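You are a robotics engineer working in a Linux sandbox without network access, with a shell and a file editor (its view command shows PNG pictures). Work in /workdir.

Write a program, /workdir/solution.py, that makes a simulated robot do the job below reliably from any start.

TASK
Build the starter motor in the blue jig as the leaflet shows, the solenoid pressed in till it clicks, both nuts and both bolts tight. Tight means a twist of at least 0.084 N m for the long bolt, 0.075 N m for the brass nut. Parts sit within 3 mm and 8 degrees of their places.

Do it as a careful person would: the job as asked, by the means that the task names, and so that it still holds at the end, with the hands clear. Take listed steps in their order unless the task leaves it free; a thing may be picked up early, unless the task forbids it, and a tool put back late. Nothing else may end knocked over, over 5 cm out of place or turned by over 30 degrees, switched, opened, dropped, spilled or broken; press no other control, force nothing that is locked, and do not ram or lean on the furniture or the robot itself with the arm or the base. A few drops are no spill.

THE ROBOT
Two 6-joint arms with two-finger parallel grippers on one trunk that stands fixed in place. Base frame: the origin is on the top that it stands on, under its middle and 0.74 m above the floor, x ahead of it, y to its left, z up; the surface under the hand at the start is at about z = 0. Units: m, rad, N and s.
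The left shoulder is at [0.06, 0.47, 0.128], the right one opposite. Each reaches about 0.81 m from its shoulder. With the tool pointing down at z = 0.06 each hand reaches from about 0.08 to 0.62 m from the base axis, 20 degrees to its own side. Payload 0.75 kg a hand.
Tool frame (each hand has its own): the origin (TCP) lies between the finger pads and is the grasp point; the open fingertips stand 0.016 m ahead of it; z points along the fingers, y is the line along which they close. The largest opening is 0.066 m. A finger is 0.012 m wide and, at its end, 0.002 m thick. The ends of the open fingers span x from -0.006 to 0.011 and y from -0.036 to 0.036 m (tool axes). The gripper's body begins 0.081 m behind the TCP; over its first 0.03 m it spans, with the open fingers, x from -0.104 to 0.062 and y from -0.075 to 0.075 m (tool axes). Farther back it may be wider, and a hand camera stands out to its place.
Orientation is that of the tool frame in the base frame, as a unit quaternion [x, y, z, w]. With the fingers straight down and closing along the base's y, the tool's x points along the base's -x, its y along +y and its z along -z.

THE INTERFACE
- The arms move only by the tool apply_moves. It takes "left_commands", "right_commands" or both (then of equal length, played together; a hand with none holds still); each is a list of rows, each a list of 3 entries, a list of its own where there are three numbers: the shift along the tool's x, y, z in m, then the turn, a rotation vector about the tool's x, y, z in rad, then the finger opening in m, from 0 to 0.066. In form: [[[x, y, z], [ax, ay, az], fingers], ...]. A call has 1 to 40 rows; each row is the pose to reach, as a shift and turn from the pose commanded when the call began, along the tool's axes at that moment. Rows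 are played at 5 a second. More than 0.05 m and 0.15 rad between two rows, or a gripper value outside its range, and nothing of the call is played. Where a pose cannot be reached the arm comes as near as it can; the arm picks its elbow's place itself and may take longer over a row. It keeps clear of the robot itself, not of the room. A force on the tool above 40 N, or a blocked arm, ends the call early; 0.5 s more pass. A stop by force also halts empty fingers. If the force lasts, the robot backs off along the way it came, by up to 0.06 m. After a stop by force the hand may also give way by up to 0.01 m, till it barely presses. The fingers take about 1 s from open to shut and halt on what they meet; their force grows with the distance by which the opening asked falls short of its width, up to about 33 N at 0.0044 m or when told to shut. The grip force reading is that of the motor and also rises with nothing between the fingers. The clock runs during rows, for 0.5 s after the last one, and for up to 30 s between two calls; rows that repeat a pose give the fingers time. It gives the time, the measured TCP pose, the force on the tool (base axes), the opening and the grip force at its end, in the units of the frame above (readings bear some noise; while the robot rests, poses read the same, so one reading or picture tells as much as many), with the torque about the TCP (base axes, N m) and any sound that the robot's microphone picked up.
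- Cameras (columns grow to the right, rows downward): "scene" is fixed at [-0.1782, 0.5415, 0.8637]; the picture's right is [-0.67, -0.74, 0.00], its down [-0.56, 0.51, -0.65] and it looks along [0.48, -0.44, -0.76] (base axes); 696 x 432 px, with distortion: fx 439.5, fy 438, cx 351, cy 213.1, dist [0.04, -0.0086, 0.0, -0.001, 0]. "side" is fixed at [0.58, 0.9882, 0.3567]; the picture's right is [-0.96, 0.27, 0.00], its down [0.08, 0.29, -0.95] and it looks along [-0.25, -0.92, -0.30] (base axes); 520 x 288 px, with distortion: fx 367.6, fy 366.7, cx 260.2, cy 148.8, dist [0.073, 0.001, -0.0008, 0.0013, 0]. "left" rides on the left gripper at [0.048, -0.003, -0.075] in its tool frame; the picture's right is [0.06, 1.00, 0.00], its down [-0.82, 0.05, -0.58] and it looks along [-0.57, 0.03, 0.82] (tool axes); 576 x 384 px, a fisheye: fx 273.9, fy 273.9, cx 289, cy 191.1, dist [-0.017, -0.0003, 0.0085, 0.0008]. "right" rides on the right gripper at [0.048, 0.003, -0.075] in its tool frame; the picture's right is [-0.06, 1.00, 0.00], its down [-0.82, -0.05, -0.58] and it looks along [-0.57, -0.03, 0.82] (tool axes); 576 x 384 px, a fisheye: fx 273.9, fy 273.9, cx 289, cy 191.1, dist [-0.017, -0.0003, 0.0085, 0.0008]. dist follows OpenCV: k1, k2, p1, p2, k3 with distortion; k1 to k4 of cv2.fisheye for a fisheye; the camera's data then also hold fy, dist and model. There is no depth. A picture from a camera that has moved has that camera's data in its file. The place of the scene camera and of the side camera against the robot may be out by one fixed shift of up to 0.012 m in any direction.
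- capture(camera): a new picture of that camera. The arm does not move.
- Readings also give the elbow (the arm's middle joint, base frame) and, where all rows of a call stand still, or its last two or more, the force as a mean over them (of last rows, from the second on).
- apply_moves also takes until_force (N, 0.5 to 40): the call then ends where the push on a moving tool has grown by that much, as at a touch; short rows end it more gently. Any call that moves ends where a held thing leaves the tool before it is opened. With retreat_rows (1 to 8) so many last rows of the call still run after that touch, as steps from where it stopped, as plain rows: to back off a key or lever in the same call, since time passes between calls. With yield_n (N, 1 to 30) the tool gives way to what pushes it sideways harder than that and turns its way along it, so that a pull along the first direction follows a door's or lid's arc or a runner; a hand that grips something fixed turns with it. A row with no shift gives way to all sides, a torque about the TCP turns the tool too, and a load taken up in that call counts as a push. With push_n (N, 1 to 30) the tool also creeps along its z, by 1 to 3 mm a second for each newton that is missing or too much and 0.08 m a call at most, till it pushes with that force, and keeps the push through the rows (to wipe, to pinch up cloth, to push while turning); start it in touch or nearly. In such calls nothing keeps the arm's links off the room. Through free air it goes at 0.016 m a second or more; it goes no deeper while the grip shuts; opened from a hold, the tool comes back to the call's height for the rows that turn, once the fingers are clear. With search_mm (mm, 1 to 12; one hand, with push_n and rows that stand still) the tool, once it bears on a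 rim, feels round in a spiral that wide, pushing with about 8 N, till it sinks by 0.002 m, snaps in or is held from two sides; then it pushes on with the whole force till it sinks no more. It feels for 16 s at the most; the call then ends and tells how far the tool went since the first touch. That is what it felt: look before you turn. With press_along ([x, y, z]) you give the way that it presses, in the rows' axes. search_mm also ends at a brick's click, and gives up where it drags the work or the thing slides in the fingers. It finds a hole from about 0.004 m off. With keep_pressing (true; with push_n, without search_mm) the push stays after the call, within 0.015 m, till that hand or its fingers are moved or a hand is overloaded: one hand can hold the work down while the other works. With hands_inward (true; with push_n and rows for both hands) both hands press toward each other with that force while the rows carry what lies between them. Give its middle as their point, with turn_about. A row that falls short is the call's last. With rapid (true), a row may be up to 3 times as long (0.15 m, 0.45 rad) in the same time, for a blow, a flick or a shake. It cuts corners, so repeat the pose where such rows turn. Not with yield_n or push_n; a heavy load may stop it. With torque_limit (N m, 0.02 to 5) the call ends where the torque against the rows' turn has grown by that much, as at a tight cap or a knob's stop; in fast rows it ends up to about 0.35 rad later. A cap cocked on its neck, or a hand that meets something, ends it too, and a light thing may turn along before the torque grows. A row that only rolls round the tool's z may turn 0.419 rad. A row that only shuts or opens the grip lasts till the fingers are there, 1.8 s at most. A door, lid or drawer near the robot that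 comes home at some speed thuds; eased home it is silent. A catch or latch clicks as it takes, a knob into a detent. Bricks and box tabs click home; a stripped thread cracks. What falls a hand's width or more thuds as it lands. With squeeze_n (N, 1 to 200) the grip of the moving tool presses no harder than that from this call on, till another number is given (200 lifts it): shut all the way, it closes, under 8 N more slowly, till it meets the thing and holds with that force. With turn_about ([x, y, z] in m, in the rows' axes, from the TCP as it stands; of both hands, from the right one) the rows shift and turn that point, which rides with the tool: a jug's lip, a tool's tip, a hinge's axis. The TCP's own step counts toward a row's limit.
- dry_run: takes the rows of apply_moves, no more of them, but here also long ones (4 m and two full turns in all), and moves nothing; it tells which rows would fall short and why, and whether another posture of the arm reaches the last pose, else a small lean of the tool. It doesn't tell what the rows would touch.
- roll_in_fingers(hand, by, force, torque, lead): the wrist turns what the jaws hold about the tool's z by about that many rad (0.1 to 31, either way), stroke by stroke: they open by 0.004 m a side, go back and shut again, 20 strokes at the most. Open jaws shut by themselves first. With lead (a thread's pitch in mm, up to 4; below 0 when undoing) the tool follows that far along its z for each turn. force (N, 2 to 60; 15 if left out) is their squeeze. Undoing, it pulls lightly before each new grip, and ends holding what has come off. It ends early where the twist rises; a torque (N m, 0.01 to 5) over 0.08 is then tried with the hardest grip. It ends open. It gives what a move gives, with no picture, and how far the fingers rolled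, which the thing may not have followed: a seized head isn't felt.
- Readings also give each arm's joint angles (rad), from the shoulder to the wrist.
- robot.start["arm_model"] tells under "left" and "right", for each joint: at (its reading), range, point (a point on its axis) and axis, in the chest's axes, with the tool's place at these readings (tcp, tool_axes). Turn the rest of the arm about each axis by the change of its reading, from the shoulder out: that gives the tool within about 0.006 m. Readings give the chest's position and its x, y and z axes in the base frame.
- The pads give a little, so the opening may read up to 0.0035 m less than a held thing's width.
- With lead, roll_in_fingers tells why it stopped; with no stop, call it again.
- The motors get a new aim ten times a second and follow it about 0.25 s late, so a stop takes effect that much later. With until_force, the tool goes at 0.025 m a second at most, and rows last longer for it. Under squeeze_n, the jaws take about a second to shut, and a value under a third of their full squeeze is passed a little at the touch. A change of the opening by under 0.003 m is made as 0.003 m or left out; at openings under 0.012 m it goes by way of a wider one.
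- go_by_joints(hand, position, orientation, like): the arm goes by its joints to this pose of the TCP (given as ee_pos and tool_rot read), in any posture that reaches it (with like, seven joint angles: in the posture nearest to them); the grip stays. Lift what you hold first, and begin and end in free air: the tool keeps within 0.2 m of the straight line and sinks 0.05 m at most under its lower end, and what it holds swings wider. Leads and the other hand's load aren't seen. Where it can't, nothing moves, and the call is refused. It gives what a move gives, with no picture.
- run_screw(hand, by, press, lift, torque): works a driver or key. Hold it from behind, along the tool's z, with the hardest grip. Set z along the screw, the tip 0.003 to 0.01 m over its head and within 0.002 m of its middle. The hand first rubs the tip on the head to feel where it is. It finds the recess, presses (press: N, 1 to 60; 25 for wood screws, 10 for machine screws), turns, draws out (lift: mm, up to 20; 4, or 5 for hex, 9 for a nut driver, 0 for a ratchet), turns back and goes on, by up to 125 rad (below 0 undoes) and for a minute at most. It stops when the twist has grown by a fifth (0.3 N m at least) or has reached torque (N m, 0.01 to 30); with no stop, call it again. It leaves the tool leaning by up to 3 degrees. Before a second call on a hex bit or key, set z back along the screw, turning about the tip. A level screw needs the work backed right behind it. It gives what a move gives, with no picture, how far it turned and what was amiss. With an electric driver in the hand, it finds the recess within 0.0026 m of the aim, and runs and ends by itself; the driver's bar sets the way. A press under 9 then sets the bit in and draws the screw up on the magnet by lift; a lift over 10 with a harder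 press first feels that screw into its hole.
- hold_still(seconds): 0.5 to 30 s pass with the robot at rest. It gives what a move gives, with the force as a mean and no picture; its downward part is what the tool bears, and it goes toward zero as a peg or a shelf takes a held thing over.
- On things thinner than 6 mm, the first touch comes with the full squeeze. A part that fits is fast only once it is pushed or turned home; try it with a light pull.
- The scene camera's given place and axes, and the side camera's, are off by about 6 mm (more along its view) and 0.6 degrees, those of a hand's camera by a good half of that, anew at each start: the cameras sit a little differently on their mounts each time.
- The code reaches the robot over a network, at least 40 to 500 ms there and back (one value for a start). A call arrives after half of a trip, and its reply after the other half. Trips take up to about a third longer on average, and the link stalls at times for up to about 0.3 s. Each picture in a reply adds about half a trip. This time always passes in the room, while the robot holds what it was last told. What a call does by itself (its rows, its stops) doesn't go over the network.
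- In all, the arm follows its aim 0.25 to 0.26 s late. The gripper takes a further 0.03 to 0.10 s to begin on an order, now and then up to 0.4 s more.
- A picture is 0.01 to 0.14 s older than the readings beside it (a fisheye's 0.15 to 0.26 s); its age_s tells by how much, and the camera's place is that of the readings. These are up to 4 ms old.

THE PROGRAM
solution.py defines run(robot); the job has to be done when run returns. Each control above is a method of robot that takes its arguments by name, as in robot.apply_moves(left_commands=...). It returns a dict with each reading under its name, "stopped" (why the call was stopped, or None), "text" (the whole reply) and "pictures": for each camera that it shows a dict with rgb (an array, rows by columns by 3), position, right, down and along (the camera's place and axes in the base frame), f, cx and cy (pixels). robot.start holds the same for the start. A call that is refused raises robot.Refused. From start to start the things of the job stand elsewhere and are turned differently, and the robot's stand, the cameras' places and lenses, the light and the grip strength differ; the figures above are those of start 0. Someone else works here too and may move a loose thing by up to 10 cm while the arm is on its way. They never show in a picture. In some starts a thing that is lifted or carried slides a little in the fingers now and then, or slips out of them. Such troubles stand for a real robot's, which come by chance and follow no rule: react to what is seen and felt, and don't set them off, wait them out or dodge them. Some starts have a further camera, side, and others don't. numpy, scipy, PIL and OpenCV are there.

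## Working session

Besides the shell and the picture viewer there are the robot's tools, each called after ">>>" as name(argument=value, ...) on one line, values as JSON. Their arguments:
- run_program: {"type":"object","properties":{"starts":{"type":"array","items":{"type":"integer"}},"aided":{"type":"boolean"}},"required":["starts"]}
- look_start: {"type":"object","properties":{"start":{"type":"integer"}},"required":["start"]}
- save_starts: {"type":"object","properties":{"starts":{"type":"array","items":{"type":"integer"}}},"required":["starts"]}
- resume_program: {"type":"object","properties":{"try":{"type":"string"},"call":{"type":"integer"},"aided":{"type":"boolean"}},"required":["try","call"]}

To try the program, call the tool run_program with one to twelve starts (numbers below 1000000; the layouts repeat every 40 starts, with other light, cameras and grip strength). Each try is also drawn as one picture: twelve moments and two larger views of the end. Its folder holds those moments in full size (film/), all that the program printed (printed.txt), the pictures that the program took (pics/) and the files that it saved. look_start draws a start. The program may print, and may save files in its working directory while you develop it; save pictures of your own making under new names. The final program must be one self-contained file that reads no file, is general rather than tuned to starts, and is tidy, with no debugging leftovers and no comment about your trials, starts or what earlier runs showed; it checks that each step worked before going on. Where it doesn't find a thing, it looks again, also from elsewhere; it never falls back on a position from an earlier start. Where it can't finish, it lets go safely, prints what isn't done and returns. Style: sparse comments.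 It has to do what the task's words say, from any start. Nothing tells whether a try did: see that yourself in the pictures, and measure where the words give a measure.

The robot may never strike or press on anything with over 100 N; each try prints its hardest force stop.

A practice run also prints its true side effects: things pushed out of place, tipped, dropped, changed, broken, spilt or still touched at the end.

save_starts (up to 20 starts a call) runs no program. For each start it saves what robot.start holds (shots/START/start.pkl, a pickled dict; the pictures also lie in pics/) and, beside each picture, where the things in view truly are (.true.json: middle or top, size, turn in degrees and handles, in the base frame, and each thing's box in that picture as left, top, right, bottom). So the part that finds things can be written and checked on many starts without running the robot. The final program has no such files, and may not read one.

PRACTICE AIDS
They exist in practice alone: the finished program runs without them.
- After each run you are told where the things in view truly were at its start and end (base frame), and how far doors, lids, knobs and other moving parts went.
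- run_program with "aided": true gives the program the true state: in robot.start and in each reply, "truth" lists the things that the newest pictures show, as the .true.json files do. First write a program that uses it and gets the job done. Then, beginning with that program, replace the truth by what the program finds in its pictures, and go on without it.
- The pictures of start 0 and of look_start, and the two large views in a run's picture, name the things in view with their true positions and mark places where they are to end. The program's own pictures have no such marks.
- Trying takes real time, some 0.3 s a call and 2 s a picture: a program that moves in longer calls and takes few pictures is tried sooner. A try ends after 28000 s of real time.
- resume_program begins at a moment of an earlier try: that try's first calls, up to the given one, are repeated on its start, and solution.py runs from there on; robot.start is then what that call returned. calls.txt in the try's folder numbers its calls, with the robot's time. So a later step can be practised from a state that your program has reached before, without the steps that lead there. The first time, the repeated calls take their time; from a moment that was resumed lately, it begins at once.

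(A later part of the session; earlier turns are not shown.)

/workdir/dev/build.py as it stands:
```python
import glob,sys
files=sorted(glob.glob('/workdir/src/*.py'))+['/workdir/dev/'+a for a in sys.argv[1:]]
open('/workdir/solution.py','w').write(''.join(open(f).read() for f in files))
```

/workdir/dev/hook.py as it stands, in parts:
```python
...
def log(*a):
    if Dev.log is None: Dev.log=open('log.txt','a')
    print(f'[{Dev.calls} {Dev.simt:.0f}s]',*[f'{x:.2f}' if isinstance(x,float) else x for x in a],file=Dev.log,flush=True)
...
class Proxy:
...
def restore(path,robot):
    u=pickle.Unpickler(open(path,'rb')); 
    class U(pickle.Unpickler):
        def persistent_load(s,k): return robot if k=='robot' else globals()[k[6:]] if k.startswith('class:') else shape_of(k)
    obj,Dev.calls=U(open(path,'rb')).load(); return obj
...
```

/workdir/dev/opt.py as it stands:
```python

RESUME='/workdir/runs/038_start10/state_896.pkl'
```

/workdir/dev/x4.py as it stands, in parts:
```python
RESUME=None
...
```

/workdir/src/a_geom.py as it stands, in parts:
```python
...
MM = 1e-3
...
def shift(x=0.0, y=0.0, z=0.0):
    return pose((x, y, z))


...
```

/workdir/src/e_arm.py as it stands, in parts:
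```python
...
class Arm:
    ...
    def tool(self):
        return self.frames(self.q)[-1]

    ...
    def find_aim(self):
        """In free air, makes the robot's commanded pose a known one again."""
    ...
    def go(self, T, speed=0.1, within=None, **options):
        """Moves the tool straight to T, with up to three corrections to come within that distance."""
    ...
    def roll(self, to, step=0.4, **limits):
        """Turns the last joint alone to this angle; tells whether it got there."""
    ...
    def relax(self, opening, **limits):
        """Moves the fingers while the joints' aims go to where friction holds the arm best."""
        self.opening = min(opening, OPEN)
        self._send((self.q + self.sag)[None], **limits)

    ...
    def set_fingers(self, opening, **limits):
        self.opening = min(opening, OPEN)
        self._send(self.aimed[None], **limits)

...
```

```bash
cd /workdir; cat src/i_skills.py src/j_screws.py
```

```text
# ---------------------------------------------------------------- handling parts

class Slipped(Trouble):
    """A part left the fingers."""


class Fitter:
    def __init__(self, room):
        self.room = room

    def fixed(self):
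        return [t for t in self.room.things if (t.seated or t.name == 'jig') and not t.covered]

    def watch(self, arm, target, postures):
        """Brings the other hand's camera to where it sees the target from another side."""
        room, watcher = self.room, self.room.other(arm)
        q, frames = viewpoints(watcher, target, [0.17, 0.21, 0.26], [15, 30, 45, 60], 0.15)
        balls = np.concatenate([room.balls(arm, posture) for posture in postures])
        eye = arm.frames(postures[-1])[-1] @ arm.mount
        score = 1.5 * np.linalg.norm(np.cross(frames[:, :3, 2], unit(target - eye[:3, 3])), axis=1)
        score += np.minimum(slack(q) / 0.2, 1) - 8 * np.linalg.norm(frames[:, :3, 3] - target, axis=1)
        score += 0.6 * (np.abs(q - watcher.q).max(1) < 0.25) - np.abs(frames[:, 2, 2] + 0.5)
        for k in np.array_split(np.argsort(-score), len(q) // 25 + 1):
            k = k[room.clearance(watcher, q[k], OPEN, 0.03, balls=balls) > 0.025] if len(k) else k
            if len(k):
                watcher.set_fingers(OPEN)
                return room.travel(watcher, q[k[0]])
        room.make_way(arm, postures)

    def locate(self, arm, thing, doubt):
        """Fits a loose thing in the hand's camera; tells how well the picture agrees."""
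        view = View(arm)
        guess = Guess(thing.T, (doubt, doubt, 0.001), (0.02, 0.02, 0.04 + 15 * doubt), thing.shape.middle)
        sights = sights_of(self.room, [view], [thing], {thing: [guess]})
        hunt(sights, guess)
        fit(sights, [guess, view.tool], (3, 2, 1.5, 1, 0.7))
        log('locate', thing.name, tw(guess.T @ inv(thing.T))[3:], tw(inv(thing.T) @ guess.T)[:3], 'tool', tw(inv(arm.tool) @ view.tool.T), agreement(sights))
        thing.T = guess.T
        arm.correct(view.tool.T)
        return agreement(sights)

    def take(self, arm, thing, grasp, width, height, spare):
        room, grasp = self.room, inv(thing.T) @ shift(z=height) @ thing.T @ grasp
        arm.base = arm.fitted
        before = arm.solve(thing.T @ grasp @ shift(z=-BACK))
        room.make_way(arm, [before, arm.solve(thing.T @ grasp)])
        arm.set_fingers(width + spare)
        room.travel(arm, before)
        self.locate(arm, thing, 0.005)
        arm.go(thing.T @ grasp @ shift(z=-0.028), 0.08, 0.0015)
        self.locate(arm, thing, 0.0015)
        for height in (0, 0.0015, 0.003):
            arm.go(shift(z=height) @ thing.T @ grasp, 0.04, 0.001)
            log('at grasp', tw(inv(thing.T @ grasp) @ arm.tool), arm.force)
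            for opening in (width + 0.003, width - 0.001):
                if 0.012 < opening < arm.opening - 0.003:
                    arm.set_fingers(opening)
            arm.set_fingers(0)
            log('gap', arm.gap / MM, width / MM, arm.squeeze, tw(inv(thing.T @ grasp) @ arm.tool))
            if arm.gap < width + 0.004:
                break
            arm.set_fingers(width + spare)
        if not -0.004 < arm.gap - width < 0.004:
            raise Trouble(f'the fingers missed the {thing.name}')
        arm.held, arm.grip, arm.load, arm.held_gap = thing, inv(grasp), PARTS[thing.name].weight, arm.gap
        arm.width, arm.doubt = width, arm.doubt + 1
        above = shift(z=LIFT) @ arm.tool
        arm.go(above, 0.06)
        log('lifted', (arm.tool - above)[:3, 3] / MM, arm.force, arm.gap / MM)
        self.check_hold(arm)
        self.look_held(arm, [View(arm)], 0.002, 0.08, [])

    def look_held(self, arm, views, place, angle, fixed):
        """Fits the held part, and the hands against the fixed things."""
        thing = arm.held
        grip = Guess(arm.grip, place, angle, apply(inv(arm.grip), (PAD, 0, 0.01)))
        sights = sights_of(self.room, views, [thing, *fixed], {thing: [views[0].tool, grip]})
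        for view in views:
            hunt([s for s in sights if s.view is view and s.thing is not thing], view.tool)
        hunt(sights, grip)
        fit(sights, [grip, *(view.tool for view in views)], (2.5, 2, 1.5, 1, 0.7))
        log('held', thing.name, tw(inv(arm.grip) @ grip.T), *[f'{agreement(sights, thing, v):.2f}/{agreement([s for s in sights if s.thing is not thing], None, v):.2f}' for v in views], 'tool', tw(inv(arm.tool) @ views[0].tool.T))
        arm.grip = grip.T
        for view in views if fixed else ():
            view.arm.correct(view.tool.T)

    def check_hold(self, arm):
        if arm.gap < arm.held_gap - 0.004 or arm.gap < 0.0008:
            raise Slipped(f'the {arm.held.name} slipped out of the fingers')

    def lower(self, arm, target, press):
        """Lowers the held part toward the target in light steps; tells how far above it that ended."""
        while True:
            left = (arm.tool @ arm.grip - target)[2, 3]
            height = max(0, left - left / np.ceil(max(left, 0.001) / 0.012))
            last = height < 1e-4
            arm.go(shift(z=height - 0.005 * (press and last)) @ target @ inv(arm.grip), 0.04, free=False)
            self.check_hold(arm)
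            above = (arm.tool @ arm.grip - target)[2, 3]
            log('  lower', height / MM, (arm.tool @ arm.grip - shift(z=height) @ target)[:3, 3] / MM, arm.force, arm.gap / MM)
            if last or above > height + 0.004:
                return above

    def line_up(self, arm, target):
        for _ in range(3):
            self.look_held(arm, [View(arm), View(self.room.other(arm))], 0.001, 0.03, self.fixed())
            miss = untwist(inv(target) @ arm.tool @ arm.grip)
            log('  gate', miss[:3] / MM, miss[3:] / DEG)
            arm.go(target @ inv(arm.grip), 0.03, 0.001)
            self.check_hold(arm)
            if norm(miss[:2]) < 0.002 and norm(miss[3:5]) < 0.03:
                break

    def feed(self, arm, target, press, slop, tries=12):
        """Lowers the part to the target; where it catches, lifts it a little and tries the likeliest other spot."""
        rng, aim = self.room.rng, target
        spots = rng.normal(0, 0.0007, (300, 2))
        chance, caught = np.ones(len(spots)), np.inf
        for attempt in range(tries):
            above = self.lower(arm, aim, press)
            if above < (slop if press else 0.004):
                return True
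            if above < caught - 0.003:
                chance[:], caught = 1, above
            offset = (arm.tool @ arm.grip - target)[:2, 3]
            chance *= 1 - 0.85 * np.exp(-np.linalg.norm(spots - offset, axis=1) ** 2 / 0.0007 ** 2)
            near = np.exp(-np.linalg.norm(spots[:, None] - spots, axis=-1) ** 2 / 0.0006 ** 2)
            aim = shift(*spots[(near @ chance).argmax()]) @ target @ turn(rng.normal(0, 0.005, 3))
            log('  caught', above / MM, offset / MM, 'next', (aim - target)[:2, 3] / MM)
            arm.go(shift(z=above + 0.004) @ aim @ inv(arm.grip), 0.03, 0.0012, free=False)
            if attempt % 4 == 3:
                self.line_up(arm, shift(z=above + 0.004) @ aim)
        return False

    def insert(self, arm, seat, goal, height, spare):
        room, thing = self.room, arm.held
        postures = [arm.solve(shift(z=z) @ goal @ inv(arm.grip)) for z in (height, seat.gates[0])]
        self.watch(arm, goal[:3, 3] + (seat.gates[0] - 0.005) * EZ, [arm.q, *postures])
        room.travel(arm, arm.solve(shift(z=seat.gates[0] + HOVER) @ goal @ inv(arm.grip)))
        self.check_hold(arm)
        arm.go(shift(z=seat.gates[0]) @ goal @ inv(arm.grip), 0.04, 0.002)
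        for gate, below in zip(seat.gates, [*seat.gates[1:], height]):
            self.line_up(arm, shift(z=gate) @ goal)
            if not self.feed(arm, shift(z=below) @ goal, below == 0, seat.slop, TRIES):
                log('STUCK')
                self.lower(arm, shift(z=below) @ goal, below == 0)
                break
        self.look_held(arm, [View(arm), View(room.other(arm))], 0.001, 0.03, self.fixed())
        log('down', tw(inv(goal) @ arm.tool @ arm.grip))
        if PAUSE: return
        self.let_go(arm, spare)
        thing.T = goal
        self.inspect(arm, thing, goal)

    def set_down(self, arm, plan):
        room, thing = self.room, arm.held
        for _ in range(3):
            goal, (height, spare) = plan.goal_on_bench(arm)
            above = arm.solve(shift(z=LIFT) @ goal @ inv(arm.grip))
            room.make_way(arm, [above, arm.solve(goal @ inv(arm.grip))])
            room.travel(arm, above)
            self.check_hold(arm)
            self.look_held(arm, [View(arm)], 0.002, 0.08, [])
            if np.isfinite(reachable(arm, goal @ inv(arm.grip), 0.01)):
                break
        arm.go(shift(z=0.012) @ goal @ inv(arm.grip), 0.05, 0.002)
        self.lower(arm, shift(z=height) @ goal, height == 0)
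        self.let_go(arm, spare)
        thing.T = goal
        self.locate(arm, thing, 0.003)

    def let_go(self, arm, spare):
        arm.load = 0.0
        arm.go(arm.tool, 0.03, free=False)
        arm.held.T = arm.tool @ arm.grip
        arm.set_fingers(arm.width + spare)
        arm.held = None
        arm.go(arm.tool @ shift(z=-BACK), 0.08)

    def inspect(self, arm, thing, goal):
        views = [View(arm), View(self.room.other(arm))]
        guess = Guess(goal, (0.0015, 0.0015, 0.004), 0.04, thing.shape.middle)
        sights = sights_of(self.room, views, [thing, *self.fixed()], {thing: [guess]})
        for view in views:
            hunt([s for s in sights if s.view is view and s.thing is not thing], view.tool)
        hunt(sights, guess)
        fit(sights, [guess, *(view.tool for view in views)], (2.5, 2, 1.5, 1, 0.7))
        log('inspect', thing.name, tw(inv(goal) @ guess.T), *[agreement(sights, thing, v) for v in views])
        thing.T, thing.seated = guess.T, True

    def sight_in(self, arm):
        """Corrects the hand's pose by what its camera shows of the work."""
        view = View(arm)
        sights = sights_of(self.room, [view], self.fixed())
        hunt(sights, view.tool)
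        fit(sights, [view.tool], (2.5, 2, 1.5, 1, 0.7))
        log('sight', tw(inv(arm.tool) @ view.tool.T), agreement(sights))
        arm.correct(view.tool.T)

    def poise(self, arm, spot, turns, costs):
        """Brings the shut fingertips to just above the spot, in the best of these orientations."""
        ends = apply(turns, [(PAD - PAD_HALF, 0, TIP), (PAD + PAD_HALF, 0, TIP)])
        share = 0.5 + 0.5 * np.tanh((ends[:, 0, 2:] - ends[:, 1, 2:]) / 0.001)
        tools = turns.copy()
        tools[:, :3, 3] = spot - ends[:, 0] - share * (ends[:, 1] - ends[:, 0])
        arm.base = arm.fitted
        score = rate(self.room, arm, tools, np.zeros(len(tools)), 0.02, [(0.004, 0, 0)])[0] - costs
        if not np.isfinite(score.max()):
            raise Trouble(f"the {arm.name} hand can't get to where it has to press")
        tool = tools[score.argmax()]
        self.room.make_way(arm, arm.solve(np.array([tool, tool @ shift(z=-BACK)])))
        arm.set_fingers(0.03)
        self.room.travel(arm, arm.solve(tool @ shift(z=-BACK)))
        self.sight_in(arm)
        arm.set_fingers(0)
        arm.go(shift(z=0.003) @ tool, 0.05, 0.0012)
        log('poise', score.max(), tw(inv(tool) @ arm.tool))

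    def click_in(self, solenoid, nose):
        """One hand holds the nose down by its flange, so that it can't tip while the other presses."""
        left, right = self.room.arms
        slants = [(a, t, r) for a in range(-30, 31, 15) for t in (35, 45, 55) for r in (90, 270)]
        turns = np.array([pose(axes=nose.T[:3, :3]) @ rz(a * DEG) @ ry(-t * DEG) @ rz(r * DEG) @ DOWN for a, t, r in slants])
        self.poise(left, apply(nose.T, (-0.0425, 0, 0.0192)), turns, 0)
        left.press(12, 10)
        slants = [(a, t, r) for t in (0, 10, 20, 30) for a in range(0, 360 if t else 1, 30) for r in range(0, 360, 90)]
        turns = np.array([pose(axes=nose.T[:3, :3]) @ turn(t * DEG * np.r_[polar(1, a), 0]) @ rz(r * DEG) @ DOWN for a, t, r in slants])
        self.poise(right, apply(solenoid.T, (-0.003, 0, 0.0758)), turns, np.array(slants)[:, 1] / 50)
        clicked = any(right.press(force) for force in (10, 18, 24, 30))
        for arm in (right, left):
            arm.back_off(shift(z=0.015) @ arm.tool @ shift(z=-0.04))
        return clicked

    def fit_part(self, thing, seat):
        for _ in range(4):
            plan = Plan(self.room, thing, seat)
            arm, k, (height, spare), direct = plan.pick()
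            self.take(arm, thing, plan.part.tools[k], plan.part.widths[k], height, spare)
            arm.base = arm.fitted
            if direct and (goal := plan.goal_at_seat(arm)):
                return self.insert(arm, seat, goal[0], *goal[1])
            self.set_down(arm, plan)
            checkpoint(self, 'staged')
            if STAGE_ONLY: raise Trouble('staged')


# ---------------------------------------------------------------- nuts and bolts

class Thread:
    """A screw's pitch, flats and the height for the fingertips (mm), and the twist (N m) to give it."""

    def __init__(self, pitch, flats, hold, deep, twist):
        self.pitch, self.flats, self.hold, self.deep, self.twist = pitch * MM, flats * MM, hold * MM, deep * MM, twist


THREADS = {'nut': Thread(1.25, 13, 4, 2.6, 0.11), 'bolt': Thread(0.8, 10, 128.5, 127.5, 0.12)}
SIXTH = np.pi / 3


class Screwing:
    """Runs a screw down to its home and tightens it, with strokes of the wrist."""

    def __init__(self, fitter, screw, home):
        self.fitter, self.room, self.screw, self.home = fitter, fitter.room, screw, home
        self.thread = THREADS[screw.name]
        self.height, self.spare = screw.T[2, 3] - home[2, 3], self.thread.flats + 0.0065
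        self.hold = self.thread.hold
        self.arm, self.slant = self.choose_hand()

    def posture(self, arm, slant, back=0.0):
        """Joint angles that put the wrist's axis through the screw's flats."""
        flats = shift(*self.home[:3, 3]) @ shift(z=self.height + self.hold + 0.002)
        return arm.solve(flats @ slant @ shift(z=0.002 - TIP - back - arm.tip[2, 3]) @ arm.tip)

    def choose_hand(self):
        tilts, ways = (a.ravel() for a in np.meshgrid(np.arange(0, 33, 2) * DEG, AZIMUTHS * DEG))
        slants, scores = spin(2, ways) @ spin(1, tilts) @ spin(2, -ways) @ DOWN, []
        for arm in self.room.arms:
            arm.base = arm.fitted
            q = np.array([self.posture(arm, slants, back) for back in (0, 0.015)]) * [1, 1, 1, 1, 1, 0]
            reach = slack(q).min(0)
            scores.append(np.where(reach > 0.02, np.minimum(reach, 0.15) - tilts, -np.inf))
        side, k = np.unravel_index(np.argmax(scores), (2, len(slants)))
        if not np.isfinite(scores[side][k]):
            raise Trouble(f'neither hand can turn the {self.screw.name}')
        log('driver', side, tilts[k] / DEG, scores[side][k])
        return self.room.arms[side], slants[k]

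    def window(self, most):
        """The longest span of the wrist that starts on two flats and keeps the fingers free and level."""
        arm = self.arm
        q = self.posture(arm, self.slant)
        flat = wrap(q[5] + heading(arm.frames(q)[-1][:3, 1]) - heading(self.screw.T[:3, 1]), SIXTH)
        steps = np.arange(-42, 42)
        steps = steps[np.abs(flat + steps * SIXTH / 12) < 2.9]
        q = np.c_[np.tile(q[:5], (len(steps), 1)), flat + steps * SIXTH / 12]
        free = np.min([self.room.clearance(arm, q, gap, 0.003, [self.screw]) for gap in (self.thread.flats, self.spare)], 0)
        merit = np.minimum(free / 0.001, (0.21 - np.abs(arm.frames(q)[-1][:, 2, 1])) / 0.03)
        spans = [(min(merit[i:j + 1].min(), 1) * 100 + j - i + min(merit[i:j + 1].min(), 2) - abs(q[i, 5] - arm.q[5]) / 10, i, j)
                 for i in np.flatnonzero(steps % 12 == 0) for j in range(i + 5, min(i + int(most / 5), len(q) - 1) + 1)]
        _, i, j = max(spans)
        log('  window', q[i, 5] / DEG, q[j, 5] / DEG, merit[i:j + 1].min())
        return q[i, 5], q[j, 5]

    def look(self, doubt):
        """Measures how high the screw stands and where the hand is."""
        room, screw = self.room, self.screw
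        views = [View(self.arm, 0.0012, 0.006), View(room.other(self.arm))]
        guess = Guess(shift(z=self.height) @ pose(self.home[:3, 3], screw.T[:3, :3]), (0.0003, 0.0003, doubt), (0.003, 0.003, 0.15))
        sights = sights_of(room, views, [screw, *self.fitter.fixed()], {screw: [guess]})
        for view in views:
            hunt([s for s in sights if s.view is view and s.thing is not screw], view.tool)
        hunt(sights, guess)
        fit(sights, [guess, *(view.tool for view in views)], (2.5, 2, 1.5, 1, 0.7))
        log('  look', self.height / MM, tw(inv(self.home) @ guess.T), 'tool', tw(inv(self.arm.tool) @ views[0].tool.T), *[agreement(sights, screw, v) for v in views], dev_screw(screw))
        for view in views:
            view.arm.correct(view.tool.T)
        screw.T, self.height = guess.T, guess.T[2, 3] - self.home[2, 3]

    def centre(self):
        arm = self.arm
        for _ in range(3):
            q = np.r_[self.posture(arm, self.slant)[:5], arm.q[5]]
            miss = (arm.frames(q)[-1] - arm.tool)[:3, 3]
            log('  centre', miss / MM)
            if norm(miss) < 0.001:
                break
            arm.follow([q], 0.03)

    def stroke(self, hard):
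        """Grips the flats and turns; tells by how much, and whether the twist stopped it."""
        arm, screw, thread = self.arm, self.screw, self.thread
        self.hold = thread.deep if hard or self.height < 0.001 else thread.hold
        first, last = self.window(30 if hard else 300)
        arm.roll(first)
        self.centre()
        arm.relax(0, squeeze_n=200 if hard else 10)
        start, gap = arm.q[5], arm.gap
        step = 0.04 if hard else 0.15 if self.height < 0.0006 + (last - first) * thread.pitch / 6 else 0.4
        free = arm.roll(last, step, torque_limit=thread.twist if hard else 0.05)
        turned, held = arm.q[5] - start, abs(arm.gap - thread.flats) < 0.002
        log('stroke', hard, turned / DEG, free, gap / MM, arm.gap / MM, arm.torque[2], arm.force, (arm.tool[2, 3] - TIP - self.home[2, 3] - self.height) / MM)
        self.height -= turned * thread.pitch / (2 * np.pi)
        screw.T = pose(screw.T[:3, 3], rz(heading(arm.tool[:3, 1]) - np.pi / 2)[:3, :3])
        arm.relax(self.spare)
        return turned, held and not free

    def run(self):
        arm, room = self.arm, self.room
        q = np.r_[self.posture(arm, self.slant)[:5], 0]
        self.fitter.watch(arm, apply(self.screw.T, self.hold * EZ), [arm.q, q])
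        arm.set_fingers(self.spare + 0.006)
        room.travel(arm, np.r_[self.posture(arm, self.slant, 0.015)[:5], self.window(300)[0]])
        self.look(0.002)
        self.centre()
        arm.set_fingers(self.spare)
        rolled, hard = 0, False
        for n in range(120):
            turned, stopped = self.stroke(hard)
            rolled += turned
            if stopped or rolled > 5:
                self.look(0.0007)
                rolled = 0
            if hard and stopped and turned < 0.25:
                return
            hard = stopped
```

```bash
cd /workdir; cat dev/hook.py dev/x4.py dev/x5.py dev/x6.py dev/go.sh dev/ov.py dev/off.py dev/util.py
```

```text
# ---- dev hooks
import pickle, time, os, sys, io, traceback
np.set_printoptions(precision=1, suppress=True, linewidth=170)
import collections
NAMES=collections.defaultdict(str,{'nose casting':'nose','pinion clutch':'pinion','ring gear':'ring','planet carrier':'carrier','planet gear':'planet','bearing plate':'bearing','armature':'armature','magnet barrel':'barrel','solenoid plunger':'plunger','brush plate':'brushes','brush cover':'cover','new solenoid':'solenoid','long bolt':'bolt','brass nut':'nut','square block':'pad','bolt block':'stand'})
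class Dev: calls=0; t0=time.time(); simt=0; truth=[]; n=0; wait=0; log=None; pics=True; met=set()
def log(*a):
    if Dev.log is None: Dev.log=open('log.txt','a')
    print(f'[{Dev.calls} {Dev.simt:.0f}s]',*[f'{x:.2f}' if isinstance(x,float) else x for x in a],file=Dev.log,flush=True)
def tw(T): x=untwist(T); return np.r_[x[:3]/MM,x[3:]/DEG]
class Proxy:
    def __init__(s,r): s._r=r; s.start=r.start; s.Refused=r.Refused; Dev.truth=r.start.get('truth',[])
    def __getattr__(s,n):
        f=getattr(s._r,n)
        def g(**k):
            t=time.time(); r=f(**k); Dev.wait+=time.time()-t; Dev.calls+=1; Dev.simt=r.get('time',Dev.simt)
            if r.get('truth'):
                Dev.truth=r['truth']
                for t in Dev.truth:
                    if t['name'] not in Dev.met: Dev.met.add(t['name']); open('met.txt','a').write(str(t)+'\n')
            odd=[l for l in r['text'].split('\n') if not l.startswith(('left_','right_','time','chest','left ','right ')) and l.strip()]
            if r['stopped'] or (odd and n!='capture'): log('  reply',n,r['stopped'],' | '.join(odd)[:400])
            return r
        return g
class Pk(pickle.Pickler):
    def persistent_id(s,o):
        if isinstance(o,Proxy): return 'robot'
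        if isinstance(o,Shape): return next(n[5:] for n in list(globals()) if n.startswith('make_') and n[5:] in Dev.shapes and shape_of(n[5:]) is o)
        if isinstance(o,type) and o.__name__ in globals() and globals()[o.__name__] is o and o.__module__==Arm.__module__: return 'class:'+o.__name__
Dev.shapes={n[5:] for n in list(globals()) if n.startswith('make_') and n!='make_way'}
def checkpoint(obj,tag):
    with open(f'state_{Dev.calls}.pkl','wb') as f: Pk(f).dump((obj,Dev.calls))
    log('CHECKPOINT',tag,Dev.calls,f'real {time.time()-Dev.t0:.0f} wait {Dev.wait:.0f} cpu {time.process_time():.0f}')
def restore(path,robot):
    u=pickle.Unpickler(open(path,'rb')); 
    class U(pickle.Unpickler):
        def persistent_load(s,k): return robot if k=='robot' else globals()[k[6:]] if k.startswith('class:') else shape_of(k)
    obj,Dev.calls=U(open(path,'rb')).load(); return obj
def overlay(sights,tag):
    pics={}
    for s in sights: pics.setdefault(id(s.picture),[]).append(s)
    Dev.n+=1; out=[]
    for ss in pics.values():
        pic=ss[0].picture; im=cv2.resize((255*(pic.rgb/255.)**0.75).astype(np.uint8),None,fx=2,fy=2,interpolation=cv2.INTER_CUBIC)
        for s in ss:
            if len(s.k)<1: continue
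            uv=((pic.pixels(apply(s.relative(),s.shape.points[s.k]))+0.25)*2).round().astype(int); uv=uv[((uv>=0)&(uv<pic.size*2-1)).all(1)]
            c=(255,0,0) if any(isinstance(l,Guess) for l in s.place) else (0,255,0)
            im[uv[:,1],uv[:,0]]=c; im[uv[:,1],uv[:,0]+1]=c; im[uv[:,1]+1,uv[:,0]]=c
        out.append(im[:768,:1152])
    if out: os.makedirs('ov',exist_ok=True); cv2.imwrite(f'ov/{Dev.calls:04d}_{Dev.n}{tag}.jpg',np.hstack(out)[:,:,::-1],[1,88])
_fit=fit
def fit(sights,guesses,*a,**k):
    _fit(sights,guesses,*a,**k)
    if Dev.pics: overlay(sights,'')
_learn=Arm.learn
def learn(self,q,tool,spread):
    a=tw(inv(self.frames(q)[-1])@tool); _learn(self,q,tool,spread); log('learn',self.name,a,'->',tw(inv(self.frames(q)[-1])@tool))
Arm.learn=learn
def truepose(t):
    sh=shape_of(NAMES[t['name']]); R=rz(t['yaw']*DEG)
    if t['name']=='brush plate': R=R@turn(-t['tilt']*DEG*np.cross(EZ,unit((*EYE,0))))
    return pose(t['centre'])@R@pose(-sh.middle)

_route=Room.route
def route(self,arm,goal,level,*a):
    t=time.process_time(); p=_route(self,arm,goal,level,*a)
    if arm.held: T=arm.frames(p)[-1]@arm.grip; log('route',level,len(p),'tilt',float(np.arccos(np.clip(T[:,2,2],-1,1)).max()/DEG),arm.q,goal,time.process_time()-t)
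    return p
Room.route=route

WEIGH=True
def weigh(arm,T):
    if not WEIGH or PARTS[arm.held.name].weight<1: return
    fs=[]
    for z in (0.03,0.0,0.03,0.0): arm.go(shift(z=z)@T,0.06); fs.append(arm.force[2])
    log('weigh',arm.held.name,np.array(fs),np.mean(fs))

def dev_screw(s): return [(t['centre'][2],t['yaw']) for t in Dev.truth if NAMES[t['name']]==s.name and norm(t['centre']-s.middle)<0.016]

RESUME=None
STEPS=['nose','pinion','ring','carrier','planet','planet','planet','bearing','armature','barrel','plunger','solenoid','brushes','nut','nut','cover','bolt','bolt']
FIX={10:((0.48,0.24,0),(0.296,-0.234,-101*DEG)),0:((0.49,0.34,0),(0.375,-0.135,0))}
def setup(robot):
    room=Room(robot); seen=robot.start['truth']
    for a in room.arms: a.find_aim()
    for a in room.arms: calibrate_mount(a,room)
    for a in room.arms: room.park(a)
    jig=find_jig(room); seen=seen+Dev.truth; room.things+=[jig,Thing('leaflet',shift(jig.T[0,3]+0.2,jig.T[1,3]))]; log('jig',tw(jig.T))
    for a in room.arms: calibrate_arm(room,a,jig); room.park(a)
    s=int(os.getcwd().split('start')[-1])%40
    import json,glob
    th={(t['name'],tuple(t['centre'])):t for f in glob.glob(f'/workdir/shots/{s}/pics/*.true.json') for t in json.load(open(f))['things']}
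    for t in th.values(): room.things.append(Thing(NAMES[t['name']],truepose(t)))
    b=room.named('bolt'); room.things.append(Thing('stand',shift(*(b[0].T+b[1].T)[:2,3]/2)@rz(heading(b[0].T[:3,3]-b[1].T[:3,3]))))
    for n,(x,y,a) in zip(('rack','pad'),FIX[s]): room.things.append(Thing(n,shift(x,y)@rz(a)))
    room.floor=0; f=Fitter(room); f.done=0
    return f
def seat_for(f,name):
    room=f.room; jig=room.named('jig')[0].T
    if name=='nose': return Seat(jig@shift(z=0.0429),[0.019])
    N=upright(room.named('nose')[0].T); n=sum(t.seated for t in room.named(name))
    at=lambda z,xy=(0,0): N@shift(xy[0]*MM,xy[1]*MM,z*MM)
    if name=='pinion': return Seat(at(-22.8),[0.097],0.024)
    if name=='ring': return Seat(at(55.6),[0.017])
    if name=='carrier': return Seat(at(-1.1),[0.088,0.066],0.024)
    if name=='planet':
        c=room.named('carrier')[0]
        return Seat(shift(*apply(c.T,np.r_[PLANET_PINS[n],64.7]*MM)),[0.021],0.009)
    if name=='bearing': return Seat(at(77.6),[0.009],slop=0.0015)
    if name=='armature': return Seat(at(63.6),[0.031])
    if name=='barrel': return Seat(at(67.6),[0.122,0.026])
    if name=='plunger': return Seat(at(41.2,SIDE_BORE),[0.031],0.012)
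    if name=='solenoid': return Seat(at(62.0,SIDE_BORE),[0.031,0.011])
    if name=='brushes': return Seat(at(157.6),[0.036,0.02])
    if name=='cover': return Seat(at(152),[0.038,0.02])
def refind(f,thing):
    arm=next(a for a in f.room.arms if a.held is thing); arm.held=None; arm.load=0; arm.set_fingers(OPEN); f.room.park(arm); f.room.robot.capture(camera='scene')
    t=min([t for t in Dev.truth if NAMES[t['name']]==thing.name],key=lambda t:norm(t['centre']-thing.middle)); log('refind',t); thing.T=truepose(t)
def run(robot):
    robot=Proxy(robot)
    try:
        f=restore(RESUME,robot) if RESUME else setup(robot)
        exec(PRE)
        while f.done<STOP:
            checkpoint(f,STEPS[f.done]); name=STEPS[f.done]; thing=next(t for t in f.room.named(name) if not t.seated)
            try: f.fit_part(thing,seat_for(f,name))
            except Trouble as e:
                log('TROUBLE',e)
                if not any(a.held and a.gap<0.001 for a in f.room.arms): raise
                refind(f,thing); continue
            log('TRUTH',[(t['centre'],t['yaw'],t['tilt']) for t in Dev.truth if NAMES[t['name']]==name and norm(t['centre']-thing.middle)<0.04]); f.done+=1
        checkpoint(f,'end')
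    except Exception: traceback.print_exc(file=sys.stdout)
STOP=9
TRIES=6
PAUSE=STAGE_ONLY=False
PRE=''

def hold_down(f,arm,nose):
    room=f.room; arm.base=arm.fitted
    tools=np.array([nose.T@shift(-0.0425,0,0.0192)@rz(a*DEG)@ry(-t*DEG)@rz(r*DEG)@DOWN@shift(-PAD,0,-TIP) for a in range(-30,31,15) for t in (35,45,55) for r in (90,270)])
    score=rate(room,arm,tools,np.zeros(len(tools)),0.02,[(0.004,0,0)])[0]
    T=tools[score.argmax()]
    room.travel(arm,arm.solve(T@shift(z=-BACK)))
    v=View(arm); ss=sights_of(room,[v],f.fixed()); hunt(ss,v.tool); fit(ss,[v.tool]); log('tool',tw(inv(arm.tool)@v.tool.T),agreement(ss)); arm.correct(v.tool.T)
    arm.set_fingers(0)
    arm.go(shift(z=0.003)@T,0.05,0.0015); log(tw(inv(T)@arm.tool),arm.force)
    r=arm.call('apply_moves',left_commands=[[[0,0,0],[0,0,0],0.0]]*10,push_n=12,press_along=(-EZ@arm.aim[:3,:3]).tolist(),keep_pressing=True); log('held down',(arm.tool-T)[:3,3]/MM,arm.force)
def tr(robot):
    robot.capture(camera='right'); return [(t['centre'],t['yaw'],t['tilt']) for t in Dev.truth if 'new' in t['name'] or 'nose' in t['name']]
def run(robot):
    robot=Proxy(robot)
    try:
        f=restore(RESUME,robot); room=f.room; arm=room.arms[1]; seat=seat_for(f,'solenoid'); goal=seat.T
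        log(tw(goal),tw(room.named('nose')[0].T))
        arm.go(shift(z=0.012)@goal@inv(arm.grip),0.03,0.001); log(tr(robot))
        for k in range(3):
            f.line_up(arm,shift(z=0.008)@goal); log(tw(inv(goal)@arm.tool@arm.grip),tr(robot))
        for z in (5,3,1,-1,-3):
            arm.go(shift(z=z*MM)@goal@inv(arm.grip),0.02,free=False); log(z,tw(inv(goal)@arm.tool@arm.grip),arm.force,tr(robot))
        for a in (2,4,6,3,0,-2,-4,-6,-3,0):
            arm.go(shift(z=-2*MM)@goal@rz(a*DEG)@inv(arm.grip),0.02,free=False); log('yaw',a,tw(inv(goal)@arm.tool@arm.grip),arm.force,tr(robot))
        f.look_held(arm,[View(arm),View(room.other(arm))],0.001,0.03,f.fixed()); log(tw(inv(goal)@arm.tool@arm.grip))
        checkpoint(f,'x')
    except Exception: traceback.print_exc(file=sys.stdout)

def run(robot):
    robot=Proxy(robot)
    try:
        f=restore(RESUME,robot); room=f.room; arm=room.arms[1]; sc=f.sc; nut=sc.screw; sc.thread=THREADS['nut']; sc.home=shift(z=0.0017)@sc.home; sc.height-=0.0017
        for i in range(3): sc.stroke(True); sc.look(0.0005)
        a,b=sc.window(30); arm.roll(a); sc.centre()
        arm.relax(0,squeeze_n=200)
        for i in range(12):
            arm.roll(arm.aimed[5]+3*DEG); tq=[]
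            for k in range(4): r=arm.call('hold_still',seconds=0.5); tq.append(arm.torque[2])
            robot.capture(camera='left'); log(i,arm.q[5]/DEG,(arm.aimed[5]-arm.q[5])*1e4,np.mean(tq)*1000,arm.gap/MM,arm.squeeze,dev_screw(nut))
        checkpoint(f,'x')
    except Exception: traceback.print_exc(file=sys.stdout)
#!/bin/bash
# go.sh RUN CALL extra-python files...
echo -e "\nRESUME=$( [ "$1" = - ] && echo None || echo "'$(ls -d /workdir/runs/$1* | head -1)/state_$2.pkl'")\n$3" > /workdir/dev/opt.py
shift 3; python3 /workdir/dev/build.py hook.py "$@" opt.py; python3 -c "import ast;ast.parse(open('/workdir/solution.py').read())"
import sys,glob,cv2,numpy as np
# usage: ov.py run cols scale crop(x0,y0,x1,y1 or -) prefixes...
run,cols,sc,crop=sys.argv[1],int(sys.argv[2]),float(sys.argv[3]),sys.argv[4]
d=sorted(glob.glob(f'/workdir/runs/{run}*'))[0]; fs=sorted(glob.glob(d+'/ov/*.jpg'),key=lambda f:int(f.split('_')[-1].split('.')[0])); ims=[]
for p in sys.argv[5:]:
    c=[f for f in fs if int(f.split('/')[-1][:4])==int(p)]
    if not c: print('none',p); continue
    im=cv2.imread(c[-1])
    for k in range(0,im.shape[1],1152):
        x=im[:,k:k+1152]
        if crop!='-': a=list(map(int,crop.split(','))); x=x[a[1]:a[3],a[0]:a[2]]
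        x=cv2.resize(x,None,fx=sc,fy=sc,interpolation=cv2.INTER_AREA if sc<1 else cv2.INTER_CUBIC); cv2.putText(x,p,(3,14),0,0.5,(0,255,255),1); ims.append(x)
h=max(i.shape[0] for i in ims); w=max(i.shape[1] for i in ims); out=np.zeros((-(-len(ims)//cols)*h,cols*w,3),np.uint8)
for k,i in enumerate(ims): out[k//cols*h:k//cols*h+i.shape[0],k%cols*w:k%cols*w+i.shape[1]]=i
cv2.imwrite('/workdir/tmp/o.png',out)
import sys,os,glob
sys.path.insert(0,'/workdir/dev')
exec(open('/workdir/dev/lib.py').read())
os.chdir('/workdir/tmp')
exec(open('/workdir/dev/hook.py').read())
log=lambda *a: print(*[f'{x:.2f}' if isinstance(x,float) else x for x in a])
def load(run,call): return restore(glob.glob(f'/workdir/runs/{run}*/state_{call}.pkl')[0],None)
import numpy as np, cv2, json, pickle, glob, os
from scipy.spatial.transform import Rotation as Rot
np.set_printoptions(precision=4,suppress=True,linewidth=170)
def loadpic(path):
    d=json.load(open(path[:-4]+'.json')); d['rgb']=cv2.imread(path)[:,:,::-1].copy()
    for k in ('position','right','down','along','dist'): d[k]=np.array(d[k],float)
    return d
def camR(p): return np.array([p['right'],p['down'],p['along']]).T
def project(p,X):
    X=np.asarray(X,float); c=(X-p['position'])@camR(p); k=p['dist']
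    if p['model']=='fisheye':
        r=np.hypot(c[...,0],c[...,1]); th=np.arctan2(r,c[...,2]); t2=th*th
        s=th*(1+t2*(k[0]+t2*(k[1]+t2*(k[2]+t2*k[3]))))/np.maximum(r,1e-12)
        x,y=c[...,0]*s,c[...,1]*s
    else:
        a,b=c[...,0]/c[...,2],c[...,1]/c[...,2]; r2=a*a+b*b; s=1+r2*(k[0]+r2*(k[1]+r2*k[4]))
        x=a*s+2*k[2]*a*b+k[3]*(r2+2*a*a); y=b*s+k[2]*(r2+2*b*b)+2*k[3]*a*b
    return np.stack([p['cx']+p['f']*x,p['cy']+p['fy']*y],-1)
def ray(p,uv):
    uv=np.asarray(uv,float); x=(uv[...,0]-p['cx'])/p['f']; y=(uv[...,1]-p['cy'])/p['fy']; k=p['dist']
    if p['model']=='fisheye':
        td=np.hypot(x,y); th=td.copy()
        for _ in range(8):
            t2=th*th; th=td/(1+t2*(k[0]+t2*(k[1]+t2*(k[2]+t2*k[3]))))
        s=np.sin(th)/np.maximum(td,1e-12); c=np.stack([x*s,y*s,np.cos(th)],-1)
    else:
        a,b=x.copy(),y.copy()
        for _ in range(10):
            r2=a*a+b*b; s=1+r2*(k[0]+r2*(k[1]+r2*k[4]))
            a,b=(x-2*k[2]*a*b-k[3]*(r2+2*a*a))/s,(y-k[2]*(r2+2*b*b)-2*k[3]*a*b)/s
        c=np.stack([a,b,np.ones_like(a)],-1); c/=np.linalg.norm(c,axis=-1,keepdims=True)
    return c@camR(p).T
def onplane(p,uv,z=0):
    d=ray(p,uv); return p['position']+d*((z-p['position'][2])/d[...,2])[...,None]
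def ortho(p,x0,x1,y0,y1,res=0.001,z=0):
    xs=np.arange(x1,x0,-res); ys=np.arange(y1,y0,-res)
    X=np.stack([*np.meshgrid(xs,ys,indexing='ij'),np.full((len(xs),len(ys)),z)],-1)
    uv=project(p,X).astype(np.float32)
    return cv2.remap(p['rgb'],uv[...,0],uv[...,1],cv2.INTER_CUBIC)
def start(s): return pickle.load(open(f'/workdir/shots/{s}/start.pkl','rb'))
def truth(s):
    th={}
    for f in glob.glob(f'/workdir/shots/{s}/pics/*.true.json'):
        for t in json.load(open(f))['things']: th[(t['name'],tuple(t['centre']))]=t
    return list(th.values())
def save(name,rgb,k=1):
    if k!=1: rgb=cv2.resize(rgb,None,fx=k,fy=k,interpolation=cv2.INTER_CUBIC if k>1 else cv2.INTER_AREA)
    cv2.imwrite(f'/workdir/tmp/{name}.png',np.ascontiguousarray(rgb[:,:,::-1]) if rgb.ndim==3 else rgb)
def tile(ims,cols):
    h=max(i.shape[0] for i in ims); w=max(i.shape[1] for i in ims); rows=(len(ims)+cols-1)//cols
    out=np.zeros((rows*h,cols*w,3),np.uint8)
    for k,i in enumerate(ims):
        if i.ndim==2: i=np.dstack([i]*3)
        out[k//cols*h:k//cols*h+i.shape[0],k%cols*w:k%cols*w+i.shape[1]]=i
    return out
```

```bash
cd /workdir; cut -c1-260 runs/039_start10/log.txt | head -70; tail -50 runs/038_start10/log.txt | cut -c1-220
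```

```text
[896 0s]   window -107.11 -77.11 1.77
[897 1166s]   centre [ 0.2  0.8 -4.5]
[898 1168s]   centre [-0.3 -1.4 -1.8]
[899 1168s]   centre [ 0.  -1.3 -4.6]
[902 1172s]   reply apply_moves stopped in row 4 (right hand): the torque grew by the amount asked; the commanded pose is now the measured one stopped in row 4 (right hand): the torque grew by the amount asked; the commanded pose is now the measured one
[902 1172s] stroke True 4.70 False 12.20 12.20 -0.08 [-0.2 -0.4  0.2] 4.26
[905 1174s]   look -0.01 [   0.2    0.3    0.1    0.    -0.  -108.3] tool [ 0.1 -0.4 -0.1  0.   0.1 -0. ] 0.57 0.48 [(0.19, 97.0)]
[905 1174s]   window -108.71 -78.71 1.41
[906 1175s]   centre [ 1.9 -0.5 -4. ]
[907 1176s]   centre [ 0.1  0.6 -3.6]
[908 1178s]   centre [ 0.3  0.5 -3.4]
[911 1184s] stroke True 29.68 True 11.20 7.20 0.14 [ 2.2  3.3 -1.5] 8.70
[914 1186s]   look 0.03 [  -0.3    0.4    0.2    0.     0.1 -117.7] tool [ 0.2 -0.1 -0.1 -0.1 -0.1  0.2] 0.53 0.50 [(0.19, 101.0)]
[914 1186s]   window -99.45 -69.45 2.19
[915 1187s]   centre [ 2.  -1.5 -8.4]
[916 1188s]   centre [-0.1  0.1 -4.1]
[917 1190s]   centre [ 0.8  1.6 -3.3]
[920 1195s]   reply apply_moves stopped in row 8 (right hand): the torque grew by the amount asked; the commanded pose is now the measured one stopped in row 8 (right hand): the torque grew by the amount asked; the commanded pose is now the measured one
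[920 1195s] stroke True 12.03 False 12.40 12.40 0.04 [-0.8 -1.2  0.4] 4.14
[923 1196s]   look 0.13 [  -0.1    0.4    0.4   -0.1    0.1 -127.7] tool [-0.  -0.2 -0.2 -0.1 -0.1  0. ] 0.55 0.30 [(0.19, 89.0)]
[923 1196s]   window -89.52 -59.52 2.13
[924 1198s]   centre [-0.  -0.7 -2.4]
[925 1199s]   centre [ 0.2 -0.6 -1.9]
[926 1200s]   centre [ 0.1 -0.3 -1. ]
[934 1207s] 0 -86.80 227.01 290.00 12.70 33.50 [(0.19, 89.0)]
[940 1212s] 1 -84.00 260.61 255.00 13.00 33.30 [(0.19, 89.0)]
[946 1217s] 2 -80.67 204.21 270.00 13.30 33.20 [(0.19, 89.0)]
[952 1223s] 3 -77.92 247.81 252.50 13.50 33.30 [(0.19, 89.0)]
[958 1228s] 4 -74.48 171.41 185.00 13.70 32.70 [(0.19, 89.0)]
[964 1233s] 5 -71.10 105.01 157.50 13.80 32.80 [(0.19, 89.0)]
[970 1239s] 6 -67.72 38.61 122.50 13.80 33.10 [(0.19, 89.0)]
[976 1244s] 7 -64.80 52.20 100.00 13.80 32.50 [(0.19, 89.0)]
[982 1249s] 8 -61.71 35.80 45.00 13.70 33.10 [(0.19, 89.0)]
[988 1254s] 9 -58.50 -0.60 42.50 13.50 33.60 [(0.19, 89.0)]
[994 1260s] 10 -55.00 -87.00 -15.00 13.30 33.10 [(0.19, 89.0)]
[1000 1265s] 11 -52.02 -83.40 -22.50 13.20 32.70 [(0.19, 89.0)]
[1000 1265s] CHECKPOINT x 1000 real 370 wait 187 cpu 3
[851 1114s]   window -65.00 1 2.00
[852 1116s]   centre [-0.4  0.2  0.4]
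[854 1118s] stroke 3.87 59.19 True 12.60 12.40 0.03 [ 2.1  2.  -0.1]
[857 1120s]   look 2.94 [  0.    0.1   3.    0.   -0.1 148.7] tool [-0.2 -0.1 -0.7  0.2  0.  -0.1] 0.54 0.61 [(0.191, 118.0)]
[857 1120s]   window -65.00 1 2.00
[858 1121s]   centre [-0.2  0.3 -0.1]
[860 1124s] stroke -1.24 59.59 True 12.40 12.40 0.04 [4.1 5.7 1.4]
[861 1126s]   window -65.00 1 1.99
[862 1127s]   centre [-0.1  0.8 -0.1]
[864 1130s] stroke -0.73 59.42 True 12.40 12.40 0.03 [ 0.2  1.8 -0.1]
[865 1131s]   window -70.00 1 1.99
[866 1133s]   centre [-0.1  1.  -0.5]
[867 1133s]   centre [-0.3  0.6 -0.5]
[869 1136s] stroke 4.34 59.59 True 12.60 12.60 0.05 [1.5 1.6 0.2]
[870 1138s]   window -70.00 1 2.01
[871 1139s]   centre [ 0.4  1.1 -0.6]
[872 1140s]   centre [-0.2  0.6  1.6]
[873 1141s]   centre [ 0.4  0.2 -0.6]
[875 1144s] stroke -0.81 59.24 True 12.40 12.40 0.02 [ 1.4  2.6 -0.1]
[876 1145s]   window -70.00 1 1.99
[877 1146s]   centre [-0.1  0.8 -1.8]
[878 1147s]   centre [0.2 0.3 0.8]
[880 1150s] stroke -0.79 59.19 True 12.40 12.40 0.02 [ 1.3  1.3 -0.1]
[883 1151s]   look 2.02 [  0.4  -0.3   2.   -0.    0.1 155.4] tool [-0.5 -0.1  0.4  0.   0.1 -0.2] 0.60 0.50 [(0.19, -177.0)]
[883 1151s]   window -70.00 1 1.98
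[884 1153s]   centre [-0.4  0.6  1.1]
[885 1154s]   centre [-1.4 -0.8 -0.5]
[886 1155s]   centre [-0.3 -1.   0.8]
[889 1158s] stroke -2.87 59.19 True 12.70 12.40 0.07 [ 0.7 -0.6  0. ]
[890 1159s]   window -70.00 1 2.00
[891 1160s]   centre [ 0.1  0.4 -0. ]
[893 1162s]   reply apply_moves stopped in row 3 (right hand): the torque grew by the amount asked; the commanded pose is now the measured one stopped in row 3 (right hand): the torque grew by the amount asked; the comma
[893 1162s] stroke -0.97 24.98 False 12.40 12.70 -0.02 [-1.4 -2.6 -0.6]
[896 1164s]   look 1.69 [   0.3    0.1    1.7    0.     0.  -169.9] tool [-0.   0.1  0.   0.1  0.   0.1] 0.66 0.52 [(0.19, 100.0)]
[896 1164s] CHECKPOINT seat 896 real 225 wait 196 cpu 6
[900 1167s] 0 -42.40 281.55 [-170.  110.  140.] 12.00 32.80 [(0.19, 97.0)]
[903 1169s] 1 -37.99 209.68 [-160.  230.  130.] 11.10 32.80 [(0.19, 94.0)]
[906 1171s] 2 -33.98 207.81 [-10. -30.  50.] 7.20 33.30 [(0.19, 93.0)]
[909 1173s] 3 -29.79 175.94 [-180.   50.   70.] 7.00 33.10 [(0.19, 93.0)]
[912 1175s] 4 -25.78 174.07 [-130.   90.   50.] 7.20 33.50 [(0.19, 93.0)]
[915 1177s] 5 -22.17 242.20 [-140.   60.   60.] 7.20 33.80 [(0.19, 93.0)]
[918 1179s] 6 -18.22 250.34 [-200.   50.  100.] 7.00 33.00 [(0.19, 93.0)]
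[921 1181s] 7 -14.09 228.47 [-120.   20.  110.] 7.00 33.10 [(0.19, 93.0)]
[924 1183s] 8 -10.03 216.60 [-110.   40.  130.] 7.20 32.70 [(0.19, 93.0)]
[927 1185s] 9 -6.02 214.73 [-120.    0.  100.] 7.20 33.00 [(0.19, 93.0)]
[930 1187s] 10 -2.01 212.86 [-140.   50.   60.] 7.20 32.50 [(0.19, 93.0)]
[933 1190s] 11 2.41 140.99 [-80. 140.  40.] 7.00 33.00 [(0.19, 93.0)]
[936 1192s] 12 6.02 209.13 [-150.   40.   60.] 7.20 33.20 [(0.19, 93.0)]
[939 1194s] 13 9.68 267.26 [-150.   60.  110.] 7.20 33.20 [(0.19, 93.0)]
[939 1194s] CHECKPOINT x 939 real 308 wait 279 cpu 6
```

```bash
cd /workdir; cat > dev/x6.py <<'EOF'

def run(robot):
    robot=Proxy(robot)
    try:
        f=restore(RESUME,robot); room=f.room; arm=room.arms[1]; sc=f.sc
        def show(t): log(t,'lead',(arm.aimed-arm.q)*1e3,'sag',arm.sag*1e3,'z',arm.tool[2,3]/MM)
        show('start'); T=shift(z=0.03)@arm.tool
        def probe():
            for z in (0.01,0,0.01,0): arm.go(shift(z=z)@T,0.04,free=False); show(z)
        probe(); arm.adrift=True; arm.find_aim(); show('found'); probe()
        arm.relax(arm.opening); show('relax')
        r=arm.roll(arm.aimed[5]+1.0,0.1,torque_limit=0.02); show(('roll',r))
        r=arm.roll(arm.aimed[5]-1.0,0.1,torque_limit=0.02); show(('roll',r))
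        arm.set_fingers(0.03); show('still'); probe()
    except Exception: traceback.print_exc(file=sys.stdout)
EOF
dev/go.sh 038 896 "" x4.py x5.py x6.py
```

```text
(no output)
```

>>> resume_program(try="038_start10", call=896, aided=true)

```text
start 10: the program ran to its end; ended at 1193 s after 17 calls; force stops 0; side effects: none; picture: runs/040_start10/film.png
truly, at the start (base frame, m): nose casting middle [0.315, 0.212, 0.035], turned -102.0 degrees; pinion clutch middle [0.567, 0.224, 0.038], turned -176.0 degrees; ring gear middle [0.583, 0.362, 0.013], turned -61.0 degrees; planet carrier middle [0.252, 0.357, 0.038], turned 127.0 degrees; planet gear middle [0.239, 0.086, 0.006], turned -24.0 degrees; planet gear middle [0.184, 0.111, 0.006], turned 162.0 degrees; planet gear middle [0.206, 0.251, 0.006], turned 96.0 degrees; bearing plate middle [0.442, 0.015, 0.005], turned 166.0 degrees; armature middle [0.472, 0.42, 0.06], turned -100.0 degrees; magnet barrel middle [0.583, -0.402, 0.045], turned 69.0 degrees; solenoid plunger middle [0.224, -0.331, 0.022], turned -32.0 degrees; brush plate middle [0.252, -0.21, 0.016], turned -154.0 degrees; brush cover middle [0.19, -0.082, 0.02], turned -88.0 degrees; new solenoid middle [0.398, -0.414, 0.026], turned 106.0 degrees; long bolt middle [0.478, -0.195, 0.071], turned -111.0 degrees; long bolt middle [0.463, -0.236, 0.071], turned -111.0 degrees
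truly, at the end (base frame, m): nose casting middle [0.323, -0.045, 0.079], turned -90.0 degrees; armature middle [0.326, -0.03, 0.167], turned -73.0 degrees; magnet barrel middle [0.325, -0.03, 0.155], turned 127.0 degrees; brush plate middle [0.325, -0.051, 0.198], turned -90.0 degrees; brush cover middle [0.19, -0.082, 0.02], turned -88.0 degrees; new solenoid middle [0.325, -0.094, 0.153], turned -90.0 degrees; long bolt middle [0.478, -0.195, 0.071], turned -111.0 degrees; long bolt middle [0.463, -0.236, 0.071], turned -111.0 degrees; brass nut middle [0.341, -0.096, 0.19], turned 100.0 degrees; brass nut middle [0.324, 0.073, 0.005], turned 23.0 degrees; square block middle [0.296, -0.234, 0.012], turned -101.0 degrees; bolt block middle [0.471, -0.216, 0.021], turned -111.0 degrees; starter leaflet middle [0.644, -0.034, 0.133], turned -89.0 degrees; shaft block middle [0.48, 0.24, 0.021], turned -90.0 degrees
```

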